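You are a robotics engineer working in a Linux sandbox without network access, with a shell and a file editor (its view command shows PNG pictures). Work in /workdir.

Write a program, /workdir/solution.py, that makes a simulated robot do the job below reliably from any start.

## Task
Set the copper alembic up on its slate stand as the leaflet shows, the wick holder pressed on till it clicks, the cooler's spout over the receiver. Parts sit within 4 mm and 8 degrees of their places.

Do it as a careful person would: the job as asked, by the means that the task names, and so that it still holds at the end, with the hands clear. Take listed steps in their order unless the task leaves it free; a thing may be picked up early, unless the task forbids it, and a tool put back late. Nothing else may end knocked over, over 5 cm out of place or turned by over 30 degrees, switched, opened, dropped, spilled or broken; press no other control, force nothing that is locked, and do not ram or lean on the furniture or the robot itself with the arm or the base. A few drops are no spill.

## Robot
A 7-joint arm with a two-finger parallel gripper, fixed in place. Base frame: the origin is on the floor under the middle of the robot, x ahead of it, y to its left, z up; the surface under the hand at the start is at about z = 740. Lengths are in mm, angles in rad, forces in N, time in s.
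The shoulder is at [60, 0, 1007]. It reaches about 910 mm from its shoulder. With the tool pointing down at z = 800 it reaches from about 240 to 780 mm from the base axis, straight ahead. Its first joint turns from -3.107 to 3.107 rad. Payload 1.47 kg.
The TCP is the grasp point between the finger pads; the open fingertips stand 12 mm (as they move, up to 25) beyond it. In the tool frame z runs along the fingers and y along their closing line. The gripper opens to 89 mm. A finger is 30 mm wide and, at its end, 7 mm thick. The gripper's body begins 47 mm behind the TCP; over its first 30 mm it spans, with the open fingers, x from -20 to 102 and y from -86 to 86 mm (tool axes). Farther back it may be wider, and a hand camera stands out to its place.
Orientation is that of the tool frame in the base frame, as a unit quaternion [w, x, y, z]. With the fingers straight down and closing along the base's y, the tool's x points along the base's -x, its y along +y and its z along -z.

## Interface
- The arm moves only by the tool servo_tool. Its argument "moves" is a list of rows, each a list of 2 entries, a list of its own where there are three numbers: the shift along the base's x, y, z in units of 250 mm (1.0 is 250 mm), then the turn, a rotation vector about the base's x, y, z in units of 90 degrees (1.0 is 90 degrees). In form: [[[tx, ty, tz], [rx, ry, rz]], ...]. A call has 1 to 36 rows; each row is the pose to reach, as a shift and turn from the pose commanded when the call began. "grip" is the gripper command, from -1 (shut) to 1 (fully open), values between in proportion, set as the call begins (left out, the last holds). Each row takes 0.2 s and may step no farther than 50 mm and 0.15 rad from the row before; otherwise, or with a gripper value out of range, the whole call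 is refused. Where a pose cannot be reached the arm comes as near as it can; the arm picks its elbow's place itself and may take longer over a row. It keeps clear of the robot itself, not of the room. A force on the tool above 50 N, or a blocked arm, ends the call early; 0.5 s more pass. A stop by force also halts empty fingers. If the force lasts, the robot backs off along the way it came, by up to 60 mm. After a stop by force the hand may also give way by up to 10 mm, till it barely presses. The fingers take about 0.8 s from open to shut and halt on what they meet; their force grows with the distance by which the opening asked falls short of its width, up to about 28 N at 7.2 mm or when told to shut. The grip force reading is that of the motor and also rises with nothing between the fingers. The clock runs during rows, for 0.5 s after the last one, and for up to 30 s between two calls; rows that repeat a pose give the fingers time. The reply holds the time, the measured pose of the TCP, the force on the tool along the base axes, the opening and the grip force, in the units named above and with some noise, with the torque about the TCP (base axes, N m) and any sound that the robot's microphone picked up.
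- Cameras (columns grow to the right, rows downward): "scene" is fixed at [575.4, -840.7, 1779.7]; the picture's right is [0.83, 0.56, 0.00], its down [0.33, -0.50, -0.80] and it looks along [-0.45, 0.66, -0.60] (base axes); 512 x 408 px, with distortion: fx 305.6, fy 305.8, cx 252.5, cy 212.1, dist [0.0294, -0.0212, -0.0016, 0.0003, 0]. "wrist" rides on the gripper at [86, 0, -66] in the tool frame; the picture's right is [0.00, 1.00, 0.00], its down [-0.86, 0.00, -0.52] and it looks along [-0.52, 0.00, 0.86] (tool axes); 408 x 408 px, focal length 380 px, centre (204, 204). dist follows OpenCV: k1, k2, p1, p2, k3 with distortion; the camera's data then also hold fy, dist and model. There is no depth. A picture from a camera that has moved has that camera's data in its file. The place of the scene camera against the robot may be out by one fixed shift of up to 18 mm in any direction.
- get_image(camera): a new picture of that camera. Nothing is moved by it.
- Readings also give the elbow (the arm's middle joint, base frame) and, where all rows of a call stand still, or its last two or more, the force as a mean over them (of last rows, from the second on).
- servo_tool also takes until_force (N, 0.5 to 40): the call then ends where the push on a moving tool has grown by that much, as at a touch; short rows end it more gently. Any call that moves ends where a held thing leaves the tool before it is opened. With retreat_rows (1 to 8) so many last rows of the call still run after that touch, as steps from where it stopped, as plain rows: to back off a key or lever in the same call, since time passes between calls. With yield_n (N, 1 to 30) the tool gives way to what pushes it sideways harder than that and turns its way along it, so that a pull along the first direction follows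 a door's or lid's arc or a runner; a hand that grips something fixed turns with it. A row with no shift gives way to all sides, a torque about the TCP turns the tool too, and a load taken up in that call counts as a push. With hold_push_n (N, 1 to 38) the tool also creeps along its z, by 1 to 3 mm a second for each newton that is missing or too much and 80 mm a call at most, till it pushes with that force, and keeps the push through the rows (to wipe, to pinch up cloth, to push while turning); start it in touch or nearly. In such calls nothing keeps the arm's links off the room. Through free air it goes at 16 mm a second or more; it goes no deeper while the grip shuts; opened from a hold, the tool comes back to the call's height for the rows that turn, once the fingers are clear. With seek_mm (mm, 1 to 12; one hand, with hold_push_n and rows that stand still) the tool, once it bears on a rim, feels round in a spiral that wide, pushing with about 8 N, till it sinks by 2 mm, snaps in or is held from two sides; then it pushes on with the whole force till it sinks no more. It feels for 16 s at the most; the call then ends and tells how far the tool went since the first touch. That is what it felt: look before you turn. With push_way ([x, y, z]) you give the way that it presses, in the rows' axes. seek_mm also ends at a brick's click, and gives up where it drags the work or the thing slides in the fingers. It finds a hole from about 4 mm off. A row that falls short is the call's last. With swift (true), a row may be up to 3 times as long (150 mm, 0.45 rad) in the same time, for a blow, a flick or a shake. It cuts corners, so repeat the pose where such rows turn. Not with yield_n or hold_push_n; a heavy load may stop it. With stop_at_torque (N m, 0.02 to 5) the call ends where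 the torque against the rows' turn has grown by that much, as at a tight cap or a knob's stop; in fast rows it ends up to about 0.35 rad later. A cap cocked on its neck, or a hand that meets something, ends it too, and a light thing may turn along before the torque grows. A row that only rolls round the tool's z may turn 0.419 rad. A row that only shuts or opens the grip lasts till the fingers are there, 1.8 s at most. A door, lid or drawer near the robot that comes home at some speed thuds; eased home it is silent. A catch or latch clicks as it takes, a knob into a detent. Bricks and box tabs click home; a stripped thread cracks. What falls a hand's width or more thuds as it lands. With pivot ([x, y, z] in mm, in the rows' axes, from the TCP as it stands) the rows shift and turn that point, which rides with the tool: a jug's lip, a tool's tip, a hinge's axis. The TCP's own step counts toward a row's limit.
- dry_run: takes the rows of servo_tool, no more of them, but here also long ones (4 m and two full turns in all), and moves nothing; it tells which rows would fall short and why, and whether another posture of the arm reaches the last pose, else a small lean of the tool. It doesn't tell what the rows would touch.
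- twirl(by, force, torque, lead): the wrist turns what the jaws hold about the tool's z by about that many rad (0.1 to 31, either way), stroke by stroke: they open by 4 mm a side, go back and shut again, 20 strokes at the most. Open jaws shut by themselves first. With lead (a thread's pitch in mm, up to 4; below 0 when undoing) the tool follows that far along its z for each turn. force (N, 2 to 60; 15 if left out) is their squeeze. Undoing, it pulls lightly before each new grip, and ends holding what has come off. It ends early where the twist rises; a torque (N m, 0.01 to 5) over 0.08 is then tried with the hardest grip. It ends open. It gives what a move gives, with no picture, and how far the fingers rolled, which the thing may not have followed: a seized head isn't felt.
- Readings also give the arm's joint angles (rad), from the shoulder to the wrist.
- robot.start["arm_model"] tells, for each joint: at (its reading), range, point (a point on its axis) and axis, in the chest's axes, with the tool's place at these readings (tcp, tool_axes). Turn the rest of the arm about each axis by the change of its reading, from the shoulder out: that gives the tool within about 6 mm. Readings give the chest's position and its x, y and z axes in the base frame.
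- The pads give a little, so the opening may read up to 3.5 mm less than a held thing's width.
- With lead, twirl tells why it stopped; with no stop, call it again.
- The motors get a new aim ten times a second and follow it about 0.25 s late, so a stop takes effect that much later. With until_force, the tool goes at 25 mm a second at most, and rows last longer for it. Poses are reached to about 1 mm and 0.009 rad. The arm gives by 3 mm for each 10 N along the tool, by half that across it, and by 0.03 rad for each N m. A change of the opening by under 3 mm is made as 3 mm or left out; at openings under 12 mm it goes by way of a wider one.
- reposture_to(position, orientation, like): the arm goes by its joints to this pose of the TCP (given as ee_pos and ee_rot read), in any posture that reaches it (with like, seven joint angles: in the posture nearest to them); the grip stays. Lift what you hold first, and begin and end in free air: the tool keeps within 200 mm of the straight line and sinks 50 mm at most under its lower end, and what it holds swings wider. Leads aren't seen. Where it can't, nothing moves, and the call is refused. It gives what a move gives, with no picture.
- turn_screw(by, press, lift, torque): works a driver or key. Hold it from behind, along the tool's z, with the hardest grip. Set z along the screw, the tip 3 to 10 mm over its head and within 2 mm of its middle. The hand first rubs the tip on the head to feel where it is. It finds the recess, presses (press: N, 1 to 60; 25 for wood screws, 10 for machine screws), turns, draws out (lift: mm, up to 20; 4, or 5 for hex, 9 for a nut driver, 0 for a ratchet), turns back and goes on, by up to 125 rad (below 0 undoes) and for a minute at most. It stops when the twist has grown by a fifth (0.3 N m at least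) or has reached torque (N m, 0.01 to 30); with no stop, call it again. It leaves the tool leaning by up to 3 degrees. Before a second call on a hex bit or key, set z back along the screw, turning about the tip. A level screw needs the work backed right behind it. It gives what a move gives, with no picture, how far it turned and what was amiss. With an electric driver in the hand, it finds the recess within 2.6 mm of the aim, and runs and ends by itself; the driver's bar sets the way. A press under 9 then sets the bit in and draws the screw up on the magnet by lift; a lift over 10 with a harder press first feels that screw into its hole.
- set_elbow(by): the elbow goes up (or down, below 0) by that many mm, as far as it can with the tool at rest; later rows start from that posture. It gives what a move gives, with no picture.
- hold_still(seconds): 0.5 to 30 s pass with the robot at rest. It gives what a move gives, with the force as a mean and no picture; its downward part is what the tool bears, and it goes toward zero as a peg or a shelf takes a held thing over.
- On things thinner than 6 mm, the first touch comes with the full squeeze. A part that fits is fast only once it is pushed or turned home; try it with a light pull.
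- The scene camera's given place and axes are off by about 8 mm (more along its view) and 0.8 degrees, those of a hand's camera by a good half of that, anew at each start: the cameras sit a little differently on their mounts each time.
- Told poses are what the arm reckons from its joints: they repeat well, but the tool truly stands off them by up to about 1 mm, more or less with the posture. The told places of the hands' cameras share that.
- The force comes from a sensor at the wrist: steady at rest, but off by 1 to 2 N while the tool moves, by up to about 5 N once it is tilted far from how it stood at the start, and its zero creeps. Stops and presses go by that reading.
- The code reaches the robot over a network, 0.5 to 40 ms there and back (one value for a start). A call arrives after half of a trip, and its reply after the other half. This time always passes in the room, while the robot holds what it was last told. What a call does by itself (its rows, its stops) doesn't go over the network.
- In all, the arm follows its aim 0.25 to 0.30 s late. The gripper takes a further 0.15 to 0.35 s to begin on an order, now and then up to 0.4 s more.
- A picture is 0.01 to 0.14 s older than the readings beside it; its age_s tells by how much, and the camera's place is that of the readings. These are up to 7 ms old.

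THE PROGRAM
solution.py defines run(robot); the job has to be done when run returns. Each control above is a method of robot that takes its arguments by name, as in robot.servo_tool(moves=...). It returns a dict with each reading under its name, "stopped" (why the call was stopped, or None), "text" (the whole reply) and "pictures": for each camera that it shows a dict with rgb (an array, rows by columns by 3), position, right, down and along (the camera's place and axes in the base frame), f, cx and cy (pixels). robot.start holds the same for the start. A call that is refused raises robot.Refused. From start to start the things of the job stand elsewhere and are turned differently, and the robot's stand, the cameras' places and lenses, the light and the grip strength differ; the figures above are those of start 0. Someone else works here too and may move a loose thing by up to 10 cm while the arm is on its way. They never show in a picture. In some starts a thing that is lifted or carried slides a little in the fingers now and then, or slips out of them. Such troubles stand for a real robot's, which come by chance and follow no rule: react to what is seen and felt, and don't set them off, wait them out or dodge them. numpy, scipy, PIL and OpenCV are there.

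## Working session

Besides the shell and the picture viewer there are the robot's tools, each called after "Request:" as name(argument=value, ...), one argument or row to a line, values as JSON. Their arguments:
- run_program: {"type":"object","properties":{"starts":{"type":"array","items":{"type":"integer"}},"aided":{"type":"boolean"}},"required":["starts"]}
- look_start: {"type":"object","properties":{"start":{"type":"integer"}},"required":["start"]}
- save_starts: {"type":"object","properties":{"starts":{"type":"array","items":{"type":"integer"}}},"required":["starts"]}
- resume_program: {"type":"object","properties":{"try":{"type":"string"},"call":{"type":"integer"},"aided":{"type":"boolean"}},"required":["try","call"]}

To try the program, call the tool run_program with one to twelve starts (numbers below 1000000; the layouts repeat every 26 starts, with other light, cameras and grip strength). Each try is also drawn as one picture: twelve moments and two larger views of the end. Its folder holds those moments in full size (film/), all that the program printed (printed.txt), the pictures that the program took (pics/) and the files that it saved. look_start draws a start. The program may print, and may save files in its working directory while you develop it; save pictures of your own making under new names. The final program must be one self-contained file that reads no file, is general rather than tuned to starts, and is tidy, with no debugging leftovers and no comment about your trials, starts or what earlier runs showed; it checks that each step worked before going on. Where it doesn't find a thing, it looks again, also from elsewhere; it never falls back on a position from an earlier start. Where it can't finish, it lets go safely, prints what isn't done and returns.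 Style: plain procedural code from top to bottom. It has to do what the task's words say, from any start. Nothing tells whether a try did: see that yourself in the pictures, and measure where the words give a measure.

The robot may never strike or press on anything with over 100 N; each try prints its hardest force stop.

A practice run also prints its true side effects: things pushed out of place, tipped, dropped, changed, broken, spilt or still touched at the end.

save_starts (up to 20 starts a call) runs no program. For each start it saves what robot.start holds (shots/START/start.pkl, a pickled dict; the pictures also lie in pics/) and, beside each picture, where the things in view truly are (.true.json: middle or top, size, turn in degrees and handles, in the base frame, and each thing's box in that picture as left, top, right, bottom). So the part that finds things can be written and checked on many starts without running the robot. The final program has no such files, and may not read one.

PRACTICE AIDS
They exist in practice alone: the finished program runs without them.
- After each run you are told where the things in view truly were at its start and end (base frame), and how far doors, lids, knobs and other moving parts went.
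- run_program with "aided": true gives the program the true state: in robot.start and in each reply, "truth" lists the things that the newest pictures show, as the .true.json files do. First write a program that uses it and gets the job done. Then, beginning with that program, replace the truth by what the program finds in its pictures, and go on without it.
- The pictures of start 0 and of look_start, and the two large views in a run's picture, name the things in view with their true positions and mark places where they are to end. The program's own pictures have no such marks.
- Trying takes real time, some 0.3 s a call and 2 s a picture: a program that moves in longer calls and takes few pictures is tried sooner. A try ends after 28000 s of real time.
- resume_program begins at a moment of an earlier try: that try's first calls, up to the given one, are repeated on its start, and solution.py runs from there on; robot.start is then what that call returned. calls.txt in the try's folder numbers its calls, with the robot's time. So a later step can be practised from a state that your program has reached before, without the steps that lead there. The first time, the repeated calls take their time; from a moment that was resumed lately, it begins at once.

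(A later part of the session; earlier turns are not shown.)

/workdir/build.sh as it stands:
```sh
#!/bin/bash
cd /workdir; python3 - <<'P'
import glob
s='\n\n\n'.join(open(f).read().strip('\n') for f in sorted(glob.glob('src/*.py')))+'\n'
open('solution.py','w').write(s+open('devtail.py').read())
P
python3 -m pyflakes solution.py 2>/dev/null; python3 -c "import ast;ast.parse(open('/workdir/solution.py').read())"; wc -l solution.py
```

```bash
cd /workdir && cat src/40_arm.py src/45_move.py src/50_look.py
```

```text
# ---------------------------------------------------------------- arm and hand geometry

def arm_frames(q):
    """Tool pose, joint axes and joint points for each row of joint angles."""
    arm = job.arm
    R = np.tile(job.chest[:3, :3], (len(q), 1, 1))
    t = np.tile(job.chest[:3, 3], (len(q), 1))
    axes, points = np.zeros((2, len(q), 7, 3))
    for j in range(7):
        K = np.cross(np.eye(3), arm.axis[j])
        angle = (q[:, j] - arm.at[j])[:, None, None]
        axes[:, j], points[:, j] = R @ arm.axis[j], R @ arm.point[j] + t
        R = R @ (np.eye(3) + np.sin(angle) * K + (1 - np.cos(angle)) * (K @ K))
        t = points[:, j] - R @ arm.point[j]
    T = np.tile(np.eye(4), (len(q), 1, 1))
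    T[:, :3, :3], T[:, :3, 3] = R @ arm.tool_axes.T, R @ arm.tcp + t
    return T, axes, points


def solve_arm(tools, near=None):
    """Joint angles for tool poses, elbow up or close to near, and whether each pose is reached."""
    goal, along = tools[:, :3, 3], tools[:, :3, 2]
    low, high = job.arm.range.T + [[0.1], [-0.1]]
    low[3] = STRAIGHT_ELBOW
    if near is None:
        wrist = goal - 200 * along - job.shoulder
        q = np.tile([0, 0.1, 0, 1.9, 0, 1.1, 0], (len(tools), 1))
        q[:, 0] = np.arctan2(wrist[:, 1], wrist[:, 0])
    else:
        q = np.broadcast_to(near, (len(tools), 7)).copy()
    rounds = 24 if near is None else 10
    for k in range(rounds):
        T, axes, points = arm_frames(q)
        z = T[:, :3, 2]
        error = np.c_[(goal - T[:, :3, 3]) / 300, np.cross(z, along)]
        swing = axes - (axes * z[:, None]).sum(2, keepdims=True) * z[:, None]
        J = np.concatenate([np.cross(axes, T[:, None, :3, 3] - points) / 300, swing], 2)
        Jt = J.transpose(0, 2, 1)
        pull = -q * [0, 0, 0.4, 0, 0.1, 0, 0] * (near is None and k < rounds - 6)
        rest = error[..., None] - Jt @ pull[..., None]
        step = pull + (J @ np.linalg.solve(Jt @ J + 1e-3 * np.eye(6), rest))[..., 0]
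        step *= np.minimum(1, 0.4 / (np.abs(step).max(1, keepdims=True) + 1e-9))
        q[:, :6] = np.clip(q + step, low, high)[:, :6]
    T = arm_frames(q)[0]
    x = tools[:, :3, 0]
    q[:, 6] += np.arctan2((x * T[:, :3, 1]).sum(1), (x * T[:, :3, 0]).sum(1))
    miss = np.linalg.norm(goal - T[:, :3, 3], axis=1) + 200 * angle_between(T[:, :3, 2], along)
    reached = (miss < 1.5) & (np.abs(q[:, 6]) < high[6] - 0.1)
    q[:, 6] = np.clip(q[:, 6], low[6], high[6])
    return q, reached


def fingertip(opening):
    """How far the fingertips stand beyond the TCP; the fingers swing on 55 mm links."""
    return np.sqrt(55.0 ** 2 - (opening / 2 - 8.9) ** 2) - 30


def hand_balls(opening):
    """Balls (x, y, z, radius) in the tool frame that fill the fingers, and the rest of the hand."""
    tip, half = fingertip(opening), opening / 2
    fingers = [(x, half + 3.5, tip - back, 3.5) for x in (-12, -6, 0, 6, 12) for back in (3.5, 9, 16, 24, 32)]
    fingers += [(x, half + out, tip, 0) for x in (-15, 0, 15) for out in (0, 7)]
    fingers += [(x, half, tip - back, 0) for x in (-15, 15) for back in (7, 14, 22)]
    fingers += [(x, half + 7.5, tip - back, 7) for x in (-8, 0, 8) for back in (18, 28, 38)]
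    links = [(half + 15, 52), (half + 24, 64), (min(half + 41, 75), 77), (min(half + 31, 60), 90), (half / 2 + 10, 64)]
    fingers += [(x, y, tip - back, 10) for x in (-6, 6) for y, back in links]
    fingers += [(x, -y, z, r) for x, y, z, r in fingers]
    body = [(x, y, -58, 11) for x in (-11, 11) for y in (-40, -20, 0, 20, 40)]
    body += [(0, y, z, r) for z, r, wide in ((-85, 30, 20), (-115, 36, 12)) for y in (-wide, wide)]
    body += [(0, 0, z, r) for z, r in ((-145, 42), (-180, 42), (-215, 46), (-248, 46))]
    body += [(x, y, z, 13) for x, z in ((40, -60), (50, -75), (52, -88), (36, -98)) for y in (-14, 14)]
    body += [(-44, y, z, 11) for y in (-5, 5) for z in (-91, -108)]
    body += [(91, 0, -78, 20)]
    return np.array(fingers), np.array(body, float)


def distance_to(points, things, with_table=True):
    """Distance from each point to the table or the nearest thing; beyond 60 mm it may be told too small."""
    flat = points.reshape(-1, 3)
    nearest = flat[:, 2] - job.table if with_table else np.full(len(flat), 500.0)
    for thing, T in things:
        local = (flat - T[:3, 3]) @ T[:3, :3]
        rough = np.sqrt(((local - thing.middle) ** 2).sum(1)) - thing.size
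        near = np.flatnonzero(rough < nearest)
        far = rough[near] > 100
        nearest[near[far]] = rough[near[far]]
        near = near[~far]
        for shape in thing.pieces if len(near) else ():
            nearest[near] = np.minimum(nearest[near], gap_to(shape, local[near]))
    return nearest.reshape(points.shape[:-1])


def hand_room(tools, opening, obstacles, with_table=True, roughly=False):
    """Smallest gap between the hand and the obstacles; the hand's body keeps a margin of its own.
    Roughly, only the fingers' edges and the outermost balls count."""
    fingers, body = hand_balls(opening)
    balls = np.r_[fingers, body + [0, 0, 0, job.margin]]
    if roughly:
        edges = (balls[:, 3] == 0) & (balls[:, 2] > fingertip(opening) - 1)
        balls = balls[edges | (balls[:, 3] > 20) | (np.abs(balls[:, 0]) > 30) | (np.abs(balls[:, 1]) > opening / 2 + 30)]
    return (distance_to(carry(tools, balls[:, :3]), obstacles, with_table) - balls[:, 3]).min(-1)


def load_room(tools, obstacles):
    """Smallest gap between the hand, with what it holds, and the obstacles."""
    room = hand_room(tools, job.opening, obstacles)
    if job.held:
        room = np.minimum(room, distance_to(carry(tools @ job.in_hand, PARTS[job.held].dots[::2]), obstacles).min(1))
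    return room


def arm_room(q, obstacles):
    """Smallest gap between the arm's links and the obstacles or the robot's mast, less a margin for the
    elbow's freedom."""
    _, axes, points = arm_frames(q)
    wrist, elbow = points[:, 4], points[:, 3]
    bend = wrist - 190 * axes[:, 4]
    links = [wrist, (2 * wrist + bend) / 3, (wrist + 2 * bend) / 3, bend, (bend + elbow) / 2, elbow,
             (elbow + job.shoulder) / 2, wrist + 30 * axes[:, 5], wrist - 30 * axes[:, 5]]
    links = np.stack(links, 1)
    to_mast = np.linalg.norm(links[..., :2] - MAST, axis=2) - [110, 105, 95, 85, 85, 85, 0, 0, 0]
    return np.minimum(distance_to(links, obstacles) - 65, to_mast).min(1)


def clear_of_robot(tools):
    """Whether the hand keeps away from the robot's own column and mast."""
    points = carry(tools, [(0, 0, 0), (93, 0, -83), (0, 0, -120), (0, 0, -248)])[..., :2]
    to_column, to_mast = (np.linalg.norm(points - axis, axis=2).min(1) for axis in (job.shoulder[:2], MAST))
    return (to_column > 165) & (to_mast > 125)
# ---------------------------------------------------------------- moving

def take_readings(reply, aim=None):
    """Notes a reply's readings and the pose that the arm is now told to hold; raises Slipped if the part is gone."""
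    w, x, y, z = reply["ee_rot"]
    job.tool = pose(reply["ee_pos"], Rotation.from_quat([x, y, z, w]).as_rotvec())
    job.aim = job.tool if aim is None or off_by(aim) > 12 else aim
    job.q = np.array(reply["joint angles"], float)
    job.opening = reply["opening"]
    job.force = np.array(reply["wrist_force"], float)
    heard = reply["text"].partition("heard:")[2].partition("\n")[0]
    job.clicked |= "snap" in heard or "click" in heard
    if job.held and (job.opening < job.grip_width - 6 or "left the tool" in reply["text"]):
        name, job.held = job.held, None
        job.poses[name] = job.tool @ job.in_hand
        raise Slipped(f"the {name} slipped out of the fingers")
    return reply


def servo(poses, **options):
    """One call that leads the tool through the poses."""
    shifts = (poses[:, :3, 3] - job.aim[:3, 3]) / 250
    turns = turn_between(job.aim, poses) / (np.pi / 2)
    reply = job.robot.servo_tool(moves=[[s.tolist(), t.tolist()] for s, t in zip(shifts, turns)], **options)
    aim = poses[-1]
    if reply["stopped"]:
        corners = np.r_[job.aim[None], poses]
        line = np.concatenate([straight(a, b, 0.2) for a, b in zip(corners, corners[1:])])
        aim = line[np.linalg.norm(line[:, :3, 3] - reply["ee_pos"], axis=1).argmin()]
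    return take_readings(reply, aim)


def straight(start, end, stride=40.0):
    """Poses along the straight way from start to end, one for each row."""
    shift, turn = end[:3, 3] - start[:3, 3], turn_between(start, end)
    count = int(np.clip(np.ceil(max(np.linalg.norm(shift) / stride, np.linalg.norm(turn) / 0.12)), 1, 34))
    share = np.arange(1, count + 1)[:, None] / count
    return pose(start[:3, 3] + share * shift, share * turn) @ shifted(start, -start[:3, 3])


def glide(goal, stride=40.0, **options):
    return servo(straight(job.aim, goal, stride), **options)


def bear_down(force, **options):
    """Pushes straight down for a few seconds, with so much more force than the free hand reads."""
    push = float(np.clip(force + job.tare[2], 1, 38))
    reply = servo(np.stack([job.aim] * 11), hold_push_n=push, push_way=[0, 0, -1], **options)
    job.aim = shifted(job.tool, -GIVE * (job.force - job.tare))
    return reply


def ease_off():
    glide(shifted(job.aim, (job.tool[2, 3] - job.aim[2, 3]) * UP))


def off_by(goal):
    return np.linalg.norm(goal[:3, 3] - job.tool[:3, 3]) + 100 * np.linalg.norm(turn_between(job.tool, goal))


def set_opening(opening):
    return servo(job.aim[None], grip=float(np.clip(2 * opening / FULL_OPENING - 1, -1, 1)))


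def joint_path(corners):
    """Joint angles along straight joint moves through the corners, a row's length apart."""
    path = [corners[0][None]]
    for a, b in zip(corners, corners[1:]):
        T = arm_frames(np.linspace(a, b, 13))[0]
        shift = np.linalg.norm(np.diff(T[:, :3, 3], axis=0), axis=1).max()
        turn = np.linalg.norm(turn_between(T[:-1], T[1:]), axis=1).max()
        count = int(np.ceil(12 * max(shift / 36, turn / 0.125, 1e-3)))
        path.append(np.linspace(a, b, count + 1)[1:])
    return np.concatenate(path)


def clearance_of(path, obstacles):
    """How near hand, load and arm come to things along a path; close to its ends only coming nearer counts."""
    path = np.r_[path, (path[1:] + path[:-1]) / 2]
    tools = arm_frames(path)[0]
    room = np.minimum(load_room(tools, obstacles), arm_room(path, obstacles) + 20)
    counts = np.ones(len(path), bool)
    for end in (0, len(path) // 2):
        counts &= room < room[end] - 2 + 0.15 * np.linalg.norm(tools[:, :3, 3] - tools[end, :3, 3], axis=1)
    return room[counts].min(initial=25) if clear_of_robot(tools).sum() >= len(path) - 2 else 0


def route(goal_q):
    """Corners of the shortest roomy one of some joint paths that rise, cross over and come down; or None."""
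    obstacles = others_than()
    ends = np.stack([job.q, goal_q])
    tools = arm_frames(ends)[0]
    outward = unit((tools[:, :3, 3] - job.shoulder) * [1, 1, 0])
    routes = [list(ends)]
    for height in (0, 35, 70, 120, 180, 250, 330):
        rise = (tools[:, 2, 3].max() + height - tools[:, 2, 3])[:, None] * UP
        begun = solve_arm(shifted(tools, np.minimum(rise / 2, 70)), ends)[0]
        above = solve_arm(shifted(tools, rise), begun)[0]
        routes += [[job.q, *above, goal_q], [job.q, begun[0], *above, begun[1], goal_q]]
        for inward in (90, 200):
            drawn_in = solve_arm(shifted(tools, rise - inward * outward), begun)[0]
            routes += [[job.q, *drawn_in, goal_q], [job.q, begun[0], *drawn_in, begun[1], goal_q],
                       [job.q, above[0], *drawn_in, above[1], goal_q]]
    paths = [joint_path(corners) for corners in routes]
    places = [arm_frames(path)[0][:, :3, 3] for path in paths]
    lengths = [np.linalg.norm(np.diff(p, axis=0), axis=1).sum() + p[:, 2].max() + 20 * len(corners)
               for p, corners in zip(places, routes)]
    best, least = None, np.inf
    for i in np.argsort(lengths):
        clearance = clearance_of(paths[i], obstacles) if lengths[i] < least else 0
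        if clearance > 4 and lengths[i] + 6000 / clearance - 240 < least:
            best, least = routes[i], lengths[i] + 6000 / clearance - 240
            job.narrow = clearance
    if best and job.narrow < 12:
        note("narrow route", job.narrow)
    return best


def swing_to(goal, goal_q):
    """Moves by the joints to a pose, or along the same way by rows where that is refused."""
    x, y, z, w = Rotation.from_matrix(goal[:3, :3]).as_quat().tolist()
    try:
        reply = job.robot.reposture_to(position=goal[:3, 3].tolist(), orientation=[w, x, y, z], like=goal_q.tolist())
        take_readings(reply, None if reply["stopped"] else goal)
    except job.robot.Refused:
        poses = arm_frames(joint_path([job.q, goal_q])[1:])[0]
        poses[-1] = goal
        for rows in np.array_split(poses, 1 + len(poses) // 16):
            reply = servo(np.r_[straight(job.aim, rows[0]), rows[1:]][:36])
            if reply["stopped"] or off_by(rows[-1]) > 8:
                return False
    return not reply["stopped"] and off_by(goal) < 8


def travel(goal, goal_q):
    """Goes to a tool pose through free air; tells whether it got there."""
    for _ in range(2):
        corners = route(goal_q)
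        if corners is None:
            return False
        stops = [corners[0]]
        for corner in corners[1:]:
            change = np.abs(corner - stops[-1])
            if change.max() > 0.03:
                stops.extend(np.linspace(stops[-1], corner, 2 + int(change[:6].max() / 1.1))[1:])
        legs = [(arm_frames(q[None])[0][0], q) for q in stops[1:-1]] + [(goal, goal_q)]
        if all(swing_to(*leg) for leg in legs):
            return True
    return False
# ---------------------------------------------------------------- looking

def take_view():
    return make_view(job.robot.get_image(camera="wrist")["pictures"]["wrist"])


def look_around(point, distance, slants, subject=None, toward=None):
    """Views of a point from different sides, one for each wished slant (degrees off the vertical), as far
    as the arm can take them. Only the subject may stand in the line of sight."""
    slant, heading, roll, scale = combinations(np.radians([10, 21, 32, 44, 56]), np.arange(12) * np.pi / 6,
                                               np.arange(8) * np.pi / 4, [1, 1.3, 1.7])
    cameras = (pose(point, leaning(slant, heading)) @ pose((scale * distance)[:, None] * UP)
               @ pose(turn=(heading + roll)[:, None] * UP) @ pose(turn=[np.pi, 0, 0]))
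    tools = cameras @ np.linalg.inv(job.mount)
    lean = angle_between(tools[:, :3, 2], -UP)
    kept = np.flatnonzero((lean < 1.0) & clear_of_robot(tools))
    q, reached = solve_arm(tools[kept])
    kept, q = kept[reached], q[reached]
    obstacles = others_than()
    room = np.minimum(hand_room(tools[kept], FULL_OPENING, obstacles), load_room(tools[kept], obstacles))
    free = (room > 25) & (arm_room(q, obstacles) > 10)
    kept, q = kept[free], q[free]
    sight = point + unit(cameras[kept, None, :3, 3] - point) * np.arange(25, 180, 8)[:, None]
    hidden = distance_to(sight, hiders(subject)).min(1, initial=99) < 8 if subject else 0
    cost = 2.5 * (scale[kept] - 1) + 0.6 * lean[kept] + 2.0 * hidden
    if toward is not None:
        cost += 0.5 * (1 - np.cos(heading[kept] - toward))
    views = []
    for wished in np.radians(slants):
        ranking = cost + 2.2 * np.abs(slant[kept] - wished) + 0.08 * np.abs(q - job.q).sum(1)
        for i in np.argsort(ranking)[:5]:
            if travel(tools[kept[i]], q[i]):
                if not job.held and job.opening < FULL_OPENING - 4:
                    set_opening(FULL_OPENING)
                views.append(take_view())
                apart = np.abs(np.angle(np.exp(1j * (heading[kept] - heading[kept[i]]))))
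                cost += 2.2 * np.maximum(1 - apart / 1.9, 0) ** 1.5
                break
    if not views:
        raise Trouble("the arm can't bring the camera to where it has to look")
    return views


def sweep_for_stand():
    """Looks over the table, ever farther to both sides of the hand, until the stand is in view."""
    ahead = np.arctan2(*(job.tool[:3, 3] - job.shoulder)[1::-1])
    for distance, turn in zip(*combinations([560, 430, 690], [0, 0.5, -0.5, 1.0, -1.0, 1.5, -1.5])):
        way = np.array([np.cos(ahead + turn), np.sin(ahead + turn), 0])
        point = job.shoulder * [1, 1, 0] + distance * way + (TABLE_Z + BOARD_THICKNESS) * UP
        views = look_around(point, 560, [21], toward=ahead + turn + np.pi)
        x, y, heading = combinations(*[np.arange(-260, 261, 13)] * 2, np.radians(np.arange(0, 180, 7.5)))
        slate, contrast = find_slab(STAND, pose(point + np.c_[x, y, 0 * x], heading[:, None] * UP), views, -1)
        fits = [fit(STAND, T, views, [4, 4, 8, 0, 0, 0.02]) for T in slate @ spins(2)]
        stand, support = max(fits, key=lambda found: found[1])
        if contrast > 0.4 and support > 0.29:
            return stand
    raise Trouble("the slate stand is nowhere to be seen")


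def measure_stand(stand, views, rounds):
    """Fits the stand, the board and the camera's seat on the hand to the views."""
    views = [view for view in views if views_of(stand[:3, 3], [view], 20, 1)]
    stand, = calibrate([(STAND, stand, views, [5, 5, 6, 0, 0, 0.02])], rounds)
    for view in views:
        view.open = open_pixels(view)
    board = fit(BOARD, stand, views, [4, 4, 0, 0, 0, 0.015])[0]
    job.poses.update(stand=stand, board=board, posts=board)
    return stand


def find_leaflet(views):
    """Notes where the leaflet stands behind the board; tells whether it is seen."""
    u, v, turn = combinations(np.arange(-300, 301, 15), np.arange(130, 341, 12), np.radians(np.arange(-28, 29, 4)))
    poses = (job.poses["board"] @ pose(np.c_[u, v, 0 * u - BOARD_THICKNESS], turn[:, None] * UP)
             @ pose(turn=[LEAFLET_SLOPE, 0, 0]))
    leaflet, contrast = find_slab(LEAFLET, poses, views, 1)
    if contrast > 0.4:
        job.poses["leaflet"] = leaflet
    return contrast > 0.4


def slate_colour(views):
    points = carry(job.poses["stand"], np.stack(combinations(np.arange(-130, 131, 10), [-45, 45], [SLATE]), 1))
    pixels = [project(view, points)[0] for view in views]
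    return np.median(np.concatenate([sample(v.rgb, p)[sample(v.open, p) > 0] for v, p in zip(views, pixels)]), 0)


def measure_surroundings(stand, views):
    """From a first guess at the stand's pose: measures the stand and the camera, and finds the leaflet."""
    stand = measure_stand(stand, views, (14, 10, 6, 4, -2, -1.5))
    for along in (0, -150, 150):
        views += look_around(carry(stand, [along, 200, 30]), 560, [32], toward=heading_of(stand) - np.pi / 2)
        if find_leaflet(views):
            break
    job.table = TABLE_Z + 140
    close = look_around(carry(stand, [-60, 0, 30]), 230, [32, 21, 32])
    close += look_around(carry(stand, [50, 0, 70]), 190, [32, 10, 44])
    stand = measure_stand(stand, views + close, (6, -2, -1.5, -1.2, -1))
    support = fit(STAND, stand, close, np.zeros(6), rounds=())[1]
    note("stand support", support)
    if support < 0.27:
        raise Trouble("what looked like the stand doesn't from close by")


def survey():
    """Looks the whole table over: the stand, the leaflet, what is in its place already and the loose parts."""
    kept = ["stand", "board", "posts", "leaflet", *job.seated] if job.seated else []
    job.poses = {name: T for name, T in job.poses.items() if name in kept}
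    job.table = TABLE_Z + (140 if job.seated else 230)
    stand = job.poses["stand"] if job.seated else sweep_for_stand()
    views = []
    for along in (330, 110, -110, -330):
        views += look_around(carry(stand, [along, 15, 15]), 400, [32, 32, 32])
    if not job.seated:
        measure_surroundings(stand, views)
        stand = job.poses["stand"]
    check_seats()
    job.table, job.slate_colour = stand[2, 3] - BOARD_THICKNESS, slate_colour(views)
    if "pipe" not in job.seated:
        job.poses["pipe"] = fit(PARTS["pipe"], job.poses["posts"] @ PIPE_ON_BOARD, views, [2, 2, 1, 0.02, 0.01, 0.01])[0]
    find_parts([name for name in ROUND_PARTS if name not in job.poses], views, stand[:3, 3], 700)
    due = next((name for name in PARTS if name not in job.seated), None)
    if due and due not in job.poses and check_seat(due):
        job.seated.append(due)
    for along, behind in ((-400, 200), (400, 200), (-200, -130), (200, -130), (-450, -50), (450, -50), (0, 170)):
        missing = [name for name in ROUND_PARTS if name not in job.poses]
        if missing:
            point = carry(stand, [along, behind, 10])
            find_parts(missing, look_around(point, 360, [44, 32, 44]), point, 260)
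    note("surveyed", job.seated, [name for name in THINGS if name not in job.poses])


def search_near(name):
    """Looks for a part round about where it was."""
    middle = carry(job.poses[name], PARTS[name].middle)
    find_parts([name], look_around(middle, 340, [32, 44, 32]), middle, 200)
    note(name, "searched", job.poses.get(name))


def locate(name):
    """Looks closely at a loose part, and round about if it isn't where it was. Notes its pose and
    returns the views."""
    thing = PARTS[name]
    for _ in range(3):
        if name not in job.poses:
            break
        known = job.poses[name]
        middle = carry(known, thing.middle)
        views = look_around(middle, 150 + thing.size, [32, 44, 21] if tilt_of(known) > 1 else [32, 32], name)
        del job.poses[name]
        paint(views)
        if name == "pipe":
            T, merit = judge(name, known, views, [2, 2, 2, 0.03, 0.02, 0.02])
        else:
            offers = [found for found in offers_at(middle, [name], views) if has_room(name, found[2])]
            merit, _, T = max([offer(name, known, views)] + offers, key=lambda found: found[0])
        note(name, "located", merit, T)
        job.poses[name] = T if merit > LIKELY else known
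        if merit > LIKELY:
            return views
        if name != "pipe":
            search_near(name)
    raise Trouble(f"the {name} isn't to be found")


def place_of(name):
    """The pose that a part is to have, on its base as that was last seen."""
    thing, stand = PARTS[name], job.poses["stand"]
    if name == "pipe":
        short, long = job.poses["dome"][:3, 3], job.poses["coil"][:3, 3]
        middle = (short + long) / 2 * [1, 1, 0] + (long[2] + thing.place[2]) * UP
        return pose(middle, np.arctan2(*(long - short)[1::-1]) * UP)
    return pose(job.poses[thing.base][:3, 3], heading_of(stand) * UP) @ pose(thing.place)


def fit_at(name, place, views):
    """A part's pose and edge support, fitted from its place and from poses raised and cocked there."""
    thing, others = PARTS[name], hiders(name)
    spread = np.array([2, 2, 3.5, 0.05, 0.05, 0.08 * (name in KEYED)])
    best = fit(thing, place, views, spread / 3, others, axes=place[:3, :3], rounds=(4, -2, -1.5, -1.2))
    leans = leaning(np.r_[0, 0, [min(6 / thing.size, 0.35)] * 6], np.arange(8) * np.pi / 3)
    raised = min(thing.depth, 12) * np.r_[0, 1, [0.6] * 6]
    for start in place @ pose(raised[:, None] * UP, leans):
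        found = fit(thing, start, views, spread, others, axes=place[:3, :3])
        if found[1] > best[1] + 0.015:
            best = found
    return best


def check_seat(name):
    """Looks closely and tells whether a part sits well in its place; notes its pose if it is thereabouts."""
    thing, place = PARTS[name], place_of(name)
    views = look_around(carry(place, thing.middle * (1 if name == "pipe" else 1.6)), 150 + thing.size, [32, 44], name)
    job.poses.pop(name, None)
    T, support = fit_at(name, place, views)
    off = carry(np.linalg.inv(place), T[:3, 3])
    turned = np.degrees(angle_between(T[:3, 0], place[:3, 0])) if name in KEYED else 0
    note(name, "checked", support, off, tilt_of(T), turned)
    if support < 0.25:
        return False
    if np.hypot(*off[:2]) > 3.2 or abs(off[2]) > 2.5 or tilt_of(T) > 5 or turned > 5:
        job.poses[name] = T
        return False
    level = pose(T[:3, 3] * [1, 1, 0] + place[2, 3] * UP, heading_of(T) * UP)
    job.poses[name] = fit(thing, level, views, [1, 1, 0.2, 0.003, 0.003, 0.02], hiders(name), rounds=(-1.5, -1))[0]
    return True


def check_seats():
    """Checks again, from the top down, the parts that were in their places. One that bears a well seated part,
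    or is shut in by it, can't have left its own place."""
    for name in reversed(PARTS):
        above = [other for other in PARTS if PARTS[other].base == name] + ["pipe"] * (name == "dome")
        if name in job.seated and not {*above} & {*job.seated} and COVERS.get(name) not in job.poses:
            if not check_seat(name):
                job.seated.remove(name)
```

```bash
cd /workdir && cat src/60_plan.py src/70_work.py
```

```text
# ---------------------------------------------------------------- planning grips

def zone_holds(thing, radius, low, high):
    """Tool poses, in the part's frame, that put the pads on a zone; with what each costs."""
    slant, level, across, deep = combinations(np.radians(np.arange(0, 136, 11.25)), np.linspace(low + 1.5, high - 1.5, 8),
                                              [0, -5, 5, -10, 10], [0, 3, 6, 10, 15])
    tip = fingertip(2 * radius)
    tools = (pose(level[:, None] * UP, (np.pi + slant)[:, None] * [0, 1, 0])
             @ pose(np.c_[across, 0 * deep, deep - tip]))
    heights = np.linspace(low, high, 60)
    x, _, z = np.moveaxis(carry(np.linalg.inv(tools), heights[:, None] * UP), -1, 0)
    on_pads = (np.abs(x) < 14.5) & (z < tip - 0.3) & (z > tip - 27)
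    contact = on_pads.mean(1) * (high - low)
    centre = (on_pads * heights).sum(1) / np.maximum(on_pads.sum(1), 1)
    beyond = tip - (on_pads * z).sum(1) / np.maximum(on_pads.sum(1), 1)
    cost = (1.2 * np.maximum(1 - contact / 18, 0) + 0.02 * np.abs(across) + 0.15 * np.maximum(6 - beyond, 0)
            + 0.008 * np.abs(centre - thing.middle[2]) * np.sin(slant))
    cost[(contact < 5.3) | (hand_room(tools @ pose(0.5 * UP), 2 * radius + 2.4, [(thing, pose())], False) < 0.7)] = np.inf
    best = cost.reshape(13, 8, 25).argmin(1)
    chosen = (np.arange(13)[:, None] * 200 + best * 25 + np.arange(25)).ravel()
    chosen = chosen[np.isfinite(cost[chosen])]
    return tools[chosen], cost[chosen]


@functools.cache
def holds_of(name):
    """The ways to hold a part: the tool's pose in the part's frame, the width between the pads, how much wider
    the fingers stand while they come and go, and a cost."""
    thing, holds = PARTS[name], []
    for radius, low, high in thing.zones:
        tools, costs = zone_holds(thing, radius, low, high)
        tools, costs = np.r_[tools, tools @ spins(2)[1]], np.r_[costs, costs]
        for gape, extra in ((17, 0), (9, 0.5)):
            room = np.min([hand_room(tools @ pose(-back * UP), 2 * radius + gape, [(thing, pose())], False)
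                           for back in (0, 14, 30, STANDOFF)], 0)
            holds += [SimpleNamespace(tool=tool, width=2 * radius, gape=gape, cost=cost + extra)
                      for tool, cost in zip(tools[room > 1], costs[room > 1])]
    if name == "pipe":
        for slant, side in zip(*combinations([0, 0.25, -0.25, 0.5, -0.5], [0, 1])):
            tool = pose([5, 0, 97], [0, np.pi + slant, 0]) @ pose((12 - fingertip(9.6)) * UP) @ spins(2)[side]
            holds.append(SimpleNamespace(tool=tool, width=9.6, gape=20, cost=1.5 * (tool[0, 0] < 0)))
    return holds


def lean_cost(tools):
    return (angle_between(tools[..., :3, 2], -UP) / 0.75) ** 2


def tight_cost(room):
    """What it costs to come so near to things; plans keep a margin that a loaded hand may use up."""
    return np.where(room > (0.1 if job.held else 1.0), 1.2 * np.maximum(1 - room / 8, 0) ** 2, np.inf)


def least_costs(tools, opening, obstacles):
    """For each row of tool poses, about the least that one of them can cost."""
    cost = lean_cost(tools)
    cost[cost > 5] = np.inf
    kept = np.isfinite(cost)
    cost[kept] += tight_cost(hand_room(tools[kept], opening, obstacles, roughly=True))
    return cost.min(1)


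def stance_costs(tools, hold, obstacles, rise):
    """For tool poses at which a part is taken or set down: a cost, endless where the hand has no room or the
    arm doesn't reach on the way to and from it; and the joint angles."""
    cost, joints = np.full(len(tools), np.inf), np.zeros((len(tools), 7))
    opened = np.stack([tools @ pose(-back * UP) for back in (0, 14, 30, STANDOFF)])
    raised = np.stack([shifted(tools, share * rise * UP) for share in (0, 0.3, 0.6, 1)])
    kept = np.flatnonzero((lean_cost(tools) < 5) & clear_of_robot(tools))
    room = np.full(len(tools), np.inf)
    for poses, opening in ((opened[:1], hold.width + hold.gape), (raised, hold.width), (opened[1:], hold.width + hold.gape)):
        room[kept] = np.minimum(room[kept], hand_room(poses[:, kept], opening, obstacles).min(0))
        kept = kept[np.isfinite(tight_cost(room[kept]))]
    if len(kept) == 0:
        return cost, joints
    q, reached = solve_arm(tools[kept])
    for ends in (opened[-1], raised[-1]):
        reached &= solve_arm(ends[kept], q)[1]
    reached &= arm_room(q, obstacles) > 0
    awkward = (np.maximum(0.95 - q[:, 3], 0) + 2 * np.maximum(0.45 - np.abs(q[:, 5]), 0)
               + np.maximum(np.abs(q[:, 6]) - 2.4, 0) + 0.1 * np.abs(q[:, 4]) + 0.02 * np.abs(q[:, 6]))
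    total = lean_cost(tools[kept]) + tight_cost(room[kept]) + awkward
    cost[kept], joints[kept] = np.where(reached, total, np.inf), q
    return cost, joints


def turns_of(name):
    """The turns about its axis in which a part may be taken."""
    return spins(1 if name == "pipe" else 24)


def rise_for(name):
    """How far above its place a part is well clear of its socket and of what it shuts in."""
    return SHUTS_IN.get(name, PARTS[name].depth) + HOVER


def lift_for(name):
    """How far a part is lifted when it is taken: out of its socket, if it may be in one."""
    raised = job.poses[name][2, 3] > job.poses["stand"][2, 3] + SLATE - 4
    return max(45, raised * rise_for(name))


def obstacles_near(point, *left_out):
    return [(thing, T) for thing, T in others_than(*left_out)
            if np.linalg.norm(carry(T, thing.middle) - point) < thing.size + 520]


def plan_grip(name, place, steepest=180):
    """The cheapest way to take a part from where it is so that it can be set at the place, if one is given,
    with the hand at most so many degrees off the part's axis. Returns the hold, turned as it is to be taken,
    with the joint angles and the whole cost; or None."""
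    T, turns = job.poses[name], turns_of(name)
    if name not in KEYED:
        T = T @ pose(turn=np.arctan2(T[2, 1], T[2, 0]) * UP)
    here = obstacles_near(T[:3, 3], name)
    there = [] if place is None else obstacles_near(place[:3, 3], name)
    ranked = []
    for width, gape in {(hold.width, hold.gape) for hold in holds_of(name)}:
        holds = [h for h in holds_of(name) if (h.width, h.gape) == (width, gape) and 180 - tilt_of(h.tool) <= steepest]
        tools = np.reshape([hold.tool for hold in holds], (-1, 1, 4, 4))
        least = least_costs(T @ turns @ tools, width + gape, here)
        if place is not None:
            least += 1.3 * least_costs(place @ turns[::3] @ tools, width, there)
        ranked += [(bound + hold.cost, hold) for bound, hold in zip(least, holds)]
    best, tried = None, []
    for least, hold in sorted(ranked, key=lambda pair: pair[0]):
        if least > (best.cost - 0.2 if best else 12):
            break
        tried.append((hold.width, hold.gape, *hold.tool[:3, 0].round(2)))
        if tried.count(tried[-1]) > (3 if best else 10):
            continue
        tools = T @ turns @ hold.tool
        cost, q = stance_costs(tools, hold, here, lift_for(name))
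        cost += hold.cost + 2 * np.abs(tools[:, 2, 1])
        if place is not None and np.isfinite(cost).any():
            setting = 1.3 * stance_costs(place @ turns @ hold.tool, hold, there, rise_for(name))[0]
            cost += setting if name in KEYED else setting.min()
        i = cost.argmin()
        if cost[i] < (best.cost if best else np.inf):
            best = SimpleNamespace(tool=np.linalg.inv(job.poses[name]) @ tools[i], width=hold.width, gape=hold.gape,
                                   q=q[i], cost=cost[i])
    return best


def choose_grip(name, is_next):
    """A hold for the part, and whether it serves to set it in its place, which only the next part needs.
    Where the hand would have to lean far there, the part is rather stood up on a free spot first."""
    hold = is_next and plan_grip(name, place_of(name), 50)
    if hold:
        return hold, True
    for spot in free_spots(name)[:2] if tilt_of(job.poses[name]) > 5 else ():
        hold = plan_grip(name, pose(spot))
        if hold:
            return hold, False
    hold = is_next and plan_grip(name, place_of(name), 92)
    return (hold, True) if hold else (plan_grip(name, None), False)


def free_spots(name):
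    """A few roomy and well reached places on the flat of the board or the table, the best first."""
    size = PARTS[name].size
    u, v = combinations(np.arange(-420, 421, 20), np.arange(-110, 191, 20))
    spots = carry(job.poses["board"], np.c_[u, v, 0 * u])
    spots[:, 2] = ground_under(spots)
    around = ground_under(spots[:, None] + carry(spins(10), [size + 8, 0, 0]))
    things = others_than(name, "board")
    room = np.min([distance_to(spots + height * UP, things, False) for height in (10, 50, 100)], 0) - size
    reach = np.linalg.norm((spots - job.shoulder)[:, :2], axis=1)
    merit = (np.minimum(room, 90) - 0.25 * np.maximum(np.abs(reach - 540) - 60, 0)
             - 0.15 * np.maximum(MAST[0] + 350 - spots[:, 0], 0))
    merit[(np.ptp(around, axis=1) > 1) | (room < 15)] = -np.inf
    chosen = []
    while len(chosen) < 4 and np.isfinite(merit.max()):
        chosen.append(spots[merit.argmax()])
        merit[np.linalg.norm(spots - chosen[-1], axis=1) < 90] = -np.inf
    return chosen
# ---------------------------------------------------------------- taking and setting

def measure_hold(view):
    """Brings the held part's pose in the hand up to date from a view. Between the pads it can only
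    have slid, most likely downward, and swung about the closing line."""
    thing, start = PARTS[job.held], view.tool @ job.in_hand
    closing = view.tool[:3, 1]
    level = unit(np.cross(closing, -UP))
    options = dict(axes=np.c_[level, closing, np.cross(level, closing)],
                   about=carry(np.linalg.inv(job.in_hand), (fingertip(job.grip_width) - 8) * UP))
    twist = 0.03 if job.held == "cooler" else 0.005
    aside = 0.3 + np.linalg.norm(job.last_down - UP @ view.tool[:3, :3]) / 2
    T, support = fit(thing, start, [view], [0.4, 0.6, 0.4, 0.005, 0.005, twist], rounds=(4, -2, -1.5, -1.2), **options)
    for slide, swing, pixels in ((3, 0.02, 16), (4, 0.08, 24), (7, 0.25, 40)):
        slid, better = fit(thing, start, [view], [aside * slide, 0.6, slide, 0.01, swing, twist],
                           rounds=(pixels, pixels // 2, 5, -2, -1.5, -1.2), **options)
        if better > support + 0.03:
            T, support = slid, better
    note(job.held, "in hand", support, view.tool, start, T)
    job.in_hand, job.last_down = np.linalg.inv(view.tool) @ T, UP @ view.tool[:3, :3]
    return support


def still_there(name, views):
    """Measures a loose part once more, with the hand before it; tells whether it is where it was seen."""
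    thing, T, view = PARTS[name], job.poses[name], take_view()
    lean = 0.03 if tilt_of(T) > 0.5 else 0
    spread = np.array([1.5, 1.5, 1, lean, lean, 0.02 * (name in KEYED)])
    T = fit(thing, T, views + [view], spread, hiders(name), axes=T[:3, :3], rounds=(-2, -1.5, -1))[0]
    support = fit(thing, T, [view], spread / 2, hiders(name), axes=T[:3, :3], rounds=(-2, -1.5))[1]
    elsewhere = fit(thing, T, [view], [8, 8, 0, 0, 0, 0], hiders(name), rounds=(36, 14, 5, -2, -1.5))[1]
    note(name, "before the grip", support, elsewhere, T)
    job.poses[name] = T
    return support > max(0.17, elsewhere - 0.06)


def take(name, hold, views):
    """Grips a part as planned and lifts it; tells whether it is in the hand."""
    standoff = job.poses[name] @ hold.tool @ pose(-STANDOFF * UP)
    if not travel(standoff, solve_arm(standoff[None], hold.q)[0][0]):
        return False
    set_opening(hold.width + hold.gape)
    if not still_there(name, views):
        search_near(name)
        return False
    tool, lift = job.poses[name] @ hold.tool, lift_for(name)
    glide(tool @ pose(-35 * UP), 10, until_force=6)
    reply = glide(tool, 4, until_force=6)
    if reply["stopped"] or off_by(tool) > 2:
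        note(name, "at the grip", reply["stopped"], off_by(tool), job.force)
    if off_by(tool) < 3:
        set_opening(hold.width - 12)
        note(name, "gripped", job.opening, hold.width, job.force)
        if hold.width - 5 < job.opening < hold.width + 3:
            job.held, job.hold, job.rested = name, hold, job.poses.pop(name)
            job.grip_width, job.last_down = job.opening, UP @ job.tool[:3, :3]
            job.in_hand = np.linalg.inv(job.tool) @ job.rested
            job.in_hand[1, 3] = np.linalg.inv(hold.tool)[1, 3]
            servo(np.stack([shifted(job.aim, up * UP) for up in np.r_[2, 5, np.linspace(10, lift, 6)]]))
            return True
        set_opening(hold.width + hold.gape)
    glide(job.aim @ pose(-STANDOFF * UP), 12)
    return False


def tool_for(place):
    """The tool pose, turned no more than need be, that puts the held part at the place."""
    if job.held not in KEYED:
        now = job.tool @ job.in_hand
        axis = np.cross(now[:3, 2], place[:3, 2])
        place = pose(place[:3, 3], unit(axis) * angle_between(now[:3, 2], place[:3, 2])) @ shifted(now, -now[:3, 3])
    return place @ np.linalg.inv(job.in_hand)


def lower_to(tool, depth):
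    """Lowers the hand gently until it bears, and lets the rim guide the part in over the given depth.
    Returns by how much the tool is then above the given pose."""
    job.tare = job.force
    glide(shifted(tool, (depth + 5) * UP), 8, until_force=4)
    goal = shifted(tool, (job.aim - job.tool)[:3] @ job.in_hand[:, 3] * [0.5, 0.5, 0] - 7 * UP)
    glide(shifted(goal, (job.aim[2, 3] - goal[2, 3]) * UP))
    reply = glide(goal, 1.5, until_force=3.5)
    short = job.tool[2, 3] - tool[2, 3]
    note(job.held, "lowered", bool(reply["stopped"]), job.tool[:3, 3] - tool[:3, 3], job.force, job.tare)
    while 1 < short < depth + 1.5 and depth:
        reply = bear_down(5, yield_n=1)
        sunk, short = short + tool[2, 3] - job.tool[2, 3], job.tool[2, 3] - tool[2, 3]
        note(job.held, "bore", job.tool[:3, 3] - tool[:3, 3], np.degrees(turn_between(tool, job.tool)), job.force)
        if sunk < 0.7:
            break
    return short


def let_go():
    ease_off()
    name, job.held = job.held, None
    job.poses[name] = job.tool @ job.in_hand
    set_opening(job.hold.width + job.hold.gape)
    servo(np.stack([job.aim @ pose(-back * UP) for back in (3, 7, 12, 20, 30, 42, STANDOFF)]))


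def press_till_click(pushes):
    """Pushes down with each force in turn, until the click is heard or the hand sinks too far without one."""
    start = job.tool
    for push in pushes:
        if job.clicked or job.tool[2, 3] < start[2, 3] - 8:
            break
        bear_down(push, yield_n=0.1 * push)
        note("pressed", push, job.tool[:3, 3] - start[:3, 3], job.force)


def press_with_fingertips():
    """Presses the wick holder home by its collar, a fingertip on each side of the wick."""
    holder, straddle = place_of("wick holder"), SimpleNamespace(width=10, gape=0)
    tools = holder @ spins(24) @ pose((16 + fingertip(straddle.width)) * UP, [0, np.pi, 0])
    cost, q = stance_costs(tools, straddle, others_than("wick holder"), 35)
    best = (cost + 0.03 * np.abs(q - job.q).sum(1)).argmin()
    above = shifted(tools[best], 35 * UP)
    if np.isfinite(cost[best]) and travel(above, solve_arm(above[None], q[best])[0][0]):
        set_opening(straddle.width)
        job.tare = job.force
        glide(shifted(tools[best], -5 * UP), 2, until_force=3.5)
        note("fingertips", job.tool[:3, 3] - tools[best][:3, 3])
        if job.tool[2, 3] < tools[best][2, 3] + 10:
            press_till_click((10, 16, 22, 28, 33, 38, 38))
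        glide(above, 8)


def seen_place(name, view):
    """The held part's place as the view shows its base."""
    place, base = place_of(name), PARTS[name].base
    others = hiders(base) + [(PARTS[name], view.tool @ job.in_hand)]
    T, support = fit(THINGS[base], job.poses[base], [view], [0.8, 0.8, 0.1, 0, 0, 0.002], others, rounds=(5, -2, -1.5, -1))
    note(name, "base seen", support, T[:3, 3] - job.poses[base][:3, 3])
    if support < 0.15:
        return place
    return shifted(place, (T @ np.linalg.inv(job.poses[base]) @ place)[:3, 3] - place[:3, 3])


def hover_over(places, rise):
    """Carries the held part to so far above that one of the places which suits the hand best; tells whether
    there is one."""
    tools = places @ np.linalg.inv(job.in_hand)
    cost, q = stance_costs(tools, job.hold, others_than(), rise)
    cost += 0.03 * np.abs(q - job.q).sum(1)
    for i in np.argsort(cost)[:min(3, np.isfinite(cost).sum())]:
        hover = shifted(tools[i], rise * UP)
        if travel(hover, solve_arm(hover[None], q[i])[0][0]):
            job.target = places[i]
            return True
    return False


def seat(name):
    """Carries the held part to its place and sets it in; tells whether it went all the way in."""
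    thing, rise = PARTS[name], rise_for(name)
    measure_hold(take_view())
    if not hover_over(place_of(name) @ spins(1 if name in KEYED else 24), rise):
        return False
    for aside in np.r_[np.zeros((2, 3)), carry(spins(4), [2.2, 0, 0])]:
        view = take_view()
        measure_hold(view)
        tool = shifted(tool_for(seen_place(name, view)), aside)
        if hand_room(tool[None], job.hold.width, others_than())[0] < -0.5:
            note(name, "no room")
            return False
        glide(shifted(tool, rise * UP))
        job.clicked = False
        short = lower_to(tool, thing.depth)
        if name == "wick holder" and short < thing.depth + 1:
            press_till_click((10, 15, 20, 20))
            return True
        if short < np.clip(0.35 * thing.depth, 2.5, 6):
            return True
        ease_off()
        glide(shifted(job.aim, (tool[2, 3] + rise - job.aim[2, 3]) * UP), 8)
        job.aim = job.tool
    return False


def set_down():
    """Puts the held part on a free spot: upright if the hand can do that, else as it lay, with its top
    toward the robot; failing that, where it was taken from."""
    thing, lying, spots = PARTS[job.held], job.rested, free_spots(job.held)
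    choices = [pose(spot) @ spins(24) for spot in spots]
    for spot in spots:
        inward = np.arctan2(*(job.shoulder - spot)[1::-1]) - np.arctan2(lying[1, 2], lying[0, 2])
        turns = (inward + np.radians([0, 25, -25, 50, -50]))[:, None] * UP
        places = pose(spot, turns) @ shifted(lying, -carry(lying, thing.middle))
        choices.append(shifted(places, (spot[2] - carry(places[0], thing.dots)[:, 2].min()) * UP))
    for places in [lying[None]] if job.held == "pipe" else choices + [lying[None]]:
        if hover_over(places, 45):
            measure_hold(take_view())
            tool = tool_for(job.target)
            if lower_to(tool, 0) < 8:
                break
            glide(shifted(tool, 45 * UP), 10)
    else:
        glide(shifted(job.aim, (job.table - job.aim[2, 3]) * UP), 10, until_force=3.5)
    let_go()


def make_room(name, T, room):
    """Moves away one loose part that leaves less than so much room round the named part at the pose;
    tells whether it did."""
    dots = carry(T, PARTS[name].dots)
    loose = [other for other in ROUND_PARTS if other in job.poses and other not in job.seated + [name]]
    gaps = [distance_to(dots, [(PARTS[other], job.poses[other])], False).min() for other in loose]
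    for gap, other in sorted(zip(gaps, loose)):
        if gap > room:
            break
        views = locate(other)
        hold = choose_grip(other, False)[0]
        note(name, "needs room from", other, gap, bool(hold))
        if hold and take(other, hold, views):
            set_down()
            return True
    return False


def mount(name):
    """Takes a part and sets it in its place, by way of a free spot where it has to be gripped anew."""
    job.margin = BODY_MARGIN
    for _ in range(7):
        if make_room(name, place_of(name), 5):
            continue
        views = locate(name)
        hold, direct = choose_grip(name, True)
        if hold is None:
            if not make_room(name, job.poses[name], 70):
                job.margin = max(job.margin - 2, -1)
            continue
        note(name, "plan", direct, hold.cost, hold.width, hold.gape, job.poses[name] @ hold.tool, hold.tool)
        if not take(name, hold, views):
            continue
        if not direct:
            set_down()
            continue
        if not seat(name):
            raise Trouble(f"the {name} didn't go into its place")
        let_go()
        if name == "wick holder" and not job.clicked:
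            press_with_fingertips()
        if check_seat(name):
            job.seated.append(name)
            return
    raise Trouble(f"the {name} can't be brought into its place")


def prepare(robot):
    start = robot.start
    job.robot, job.held, job.clicked, job.seated, job.poses = robot, None, False, [], {}
    job.margin = BODY_MARGIN
    take_readings(start)
    job.arm = SimpleNamespace(**{key: np.array(value, float) for key, value in start["arm_model"].items()})
    job.arm.axis = unit(job.arm.axis)
    job.chest = pose(start["chest position"])
    job.shoulder = carry(job.chest, job.arm.point[0])
    job.mount, job.mount_error = np.linalg.inv(job.tool) @ told_pose(start["pictures"]["wrist"]), np.eye(4)


def withdraw():
    """Puts down what the hand holds and takes the hand well above the table."""
    try:
        if job.held:
            set_down()
    except (Trouble, job.robot.Refused) as trouble:
        print(f"Trouble: {trouble}.")
    try:
        if "stand" in job.poses:
            look_around(carry(job.poses["stand"], [0, 0, 100]), 480, [21])
    except (Trouble, job.robot.Refused):
        glide(shifted(job.aim, 200 * UP), until_force=8)


def run(robot):
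    prepare(robot)
    for _ in range(4):
        try:
            survey()
            for name in PARTS:
                if name not in job.seated:
                    mount(name)
            check_seats()
        except (Trouble, robot.Refused) as trouble:
            print(f"Trouble: {trouble}.")
            note("TROUBLE", trouble)
        withdraw()
        if len(job.seated) == len(PARTS):
            print("The alembic is set up.")
            return
    print("Not in place: " + ", ".join(name for name in PARTS if name not in job.seated) + ".")
```

```bash
cd /workdir && ./build.sh && ls runs | tail -3
```

```text
1899 solution.py
019_start24
019_start6
019_start7
```

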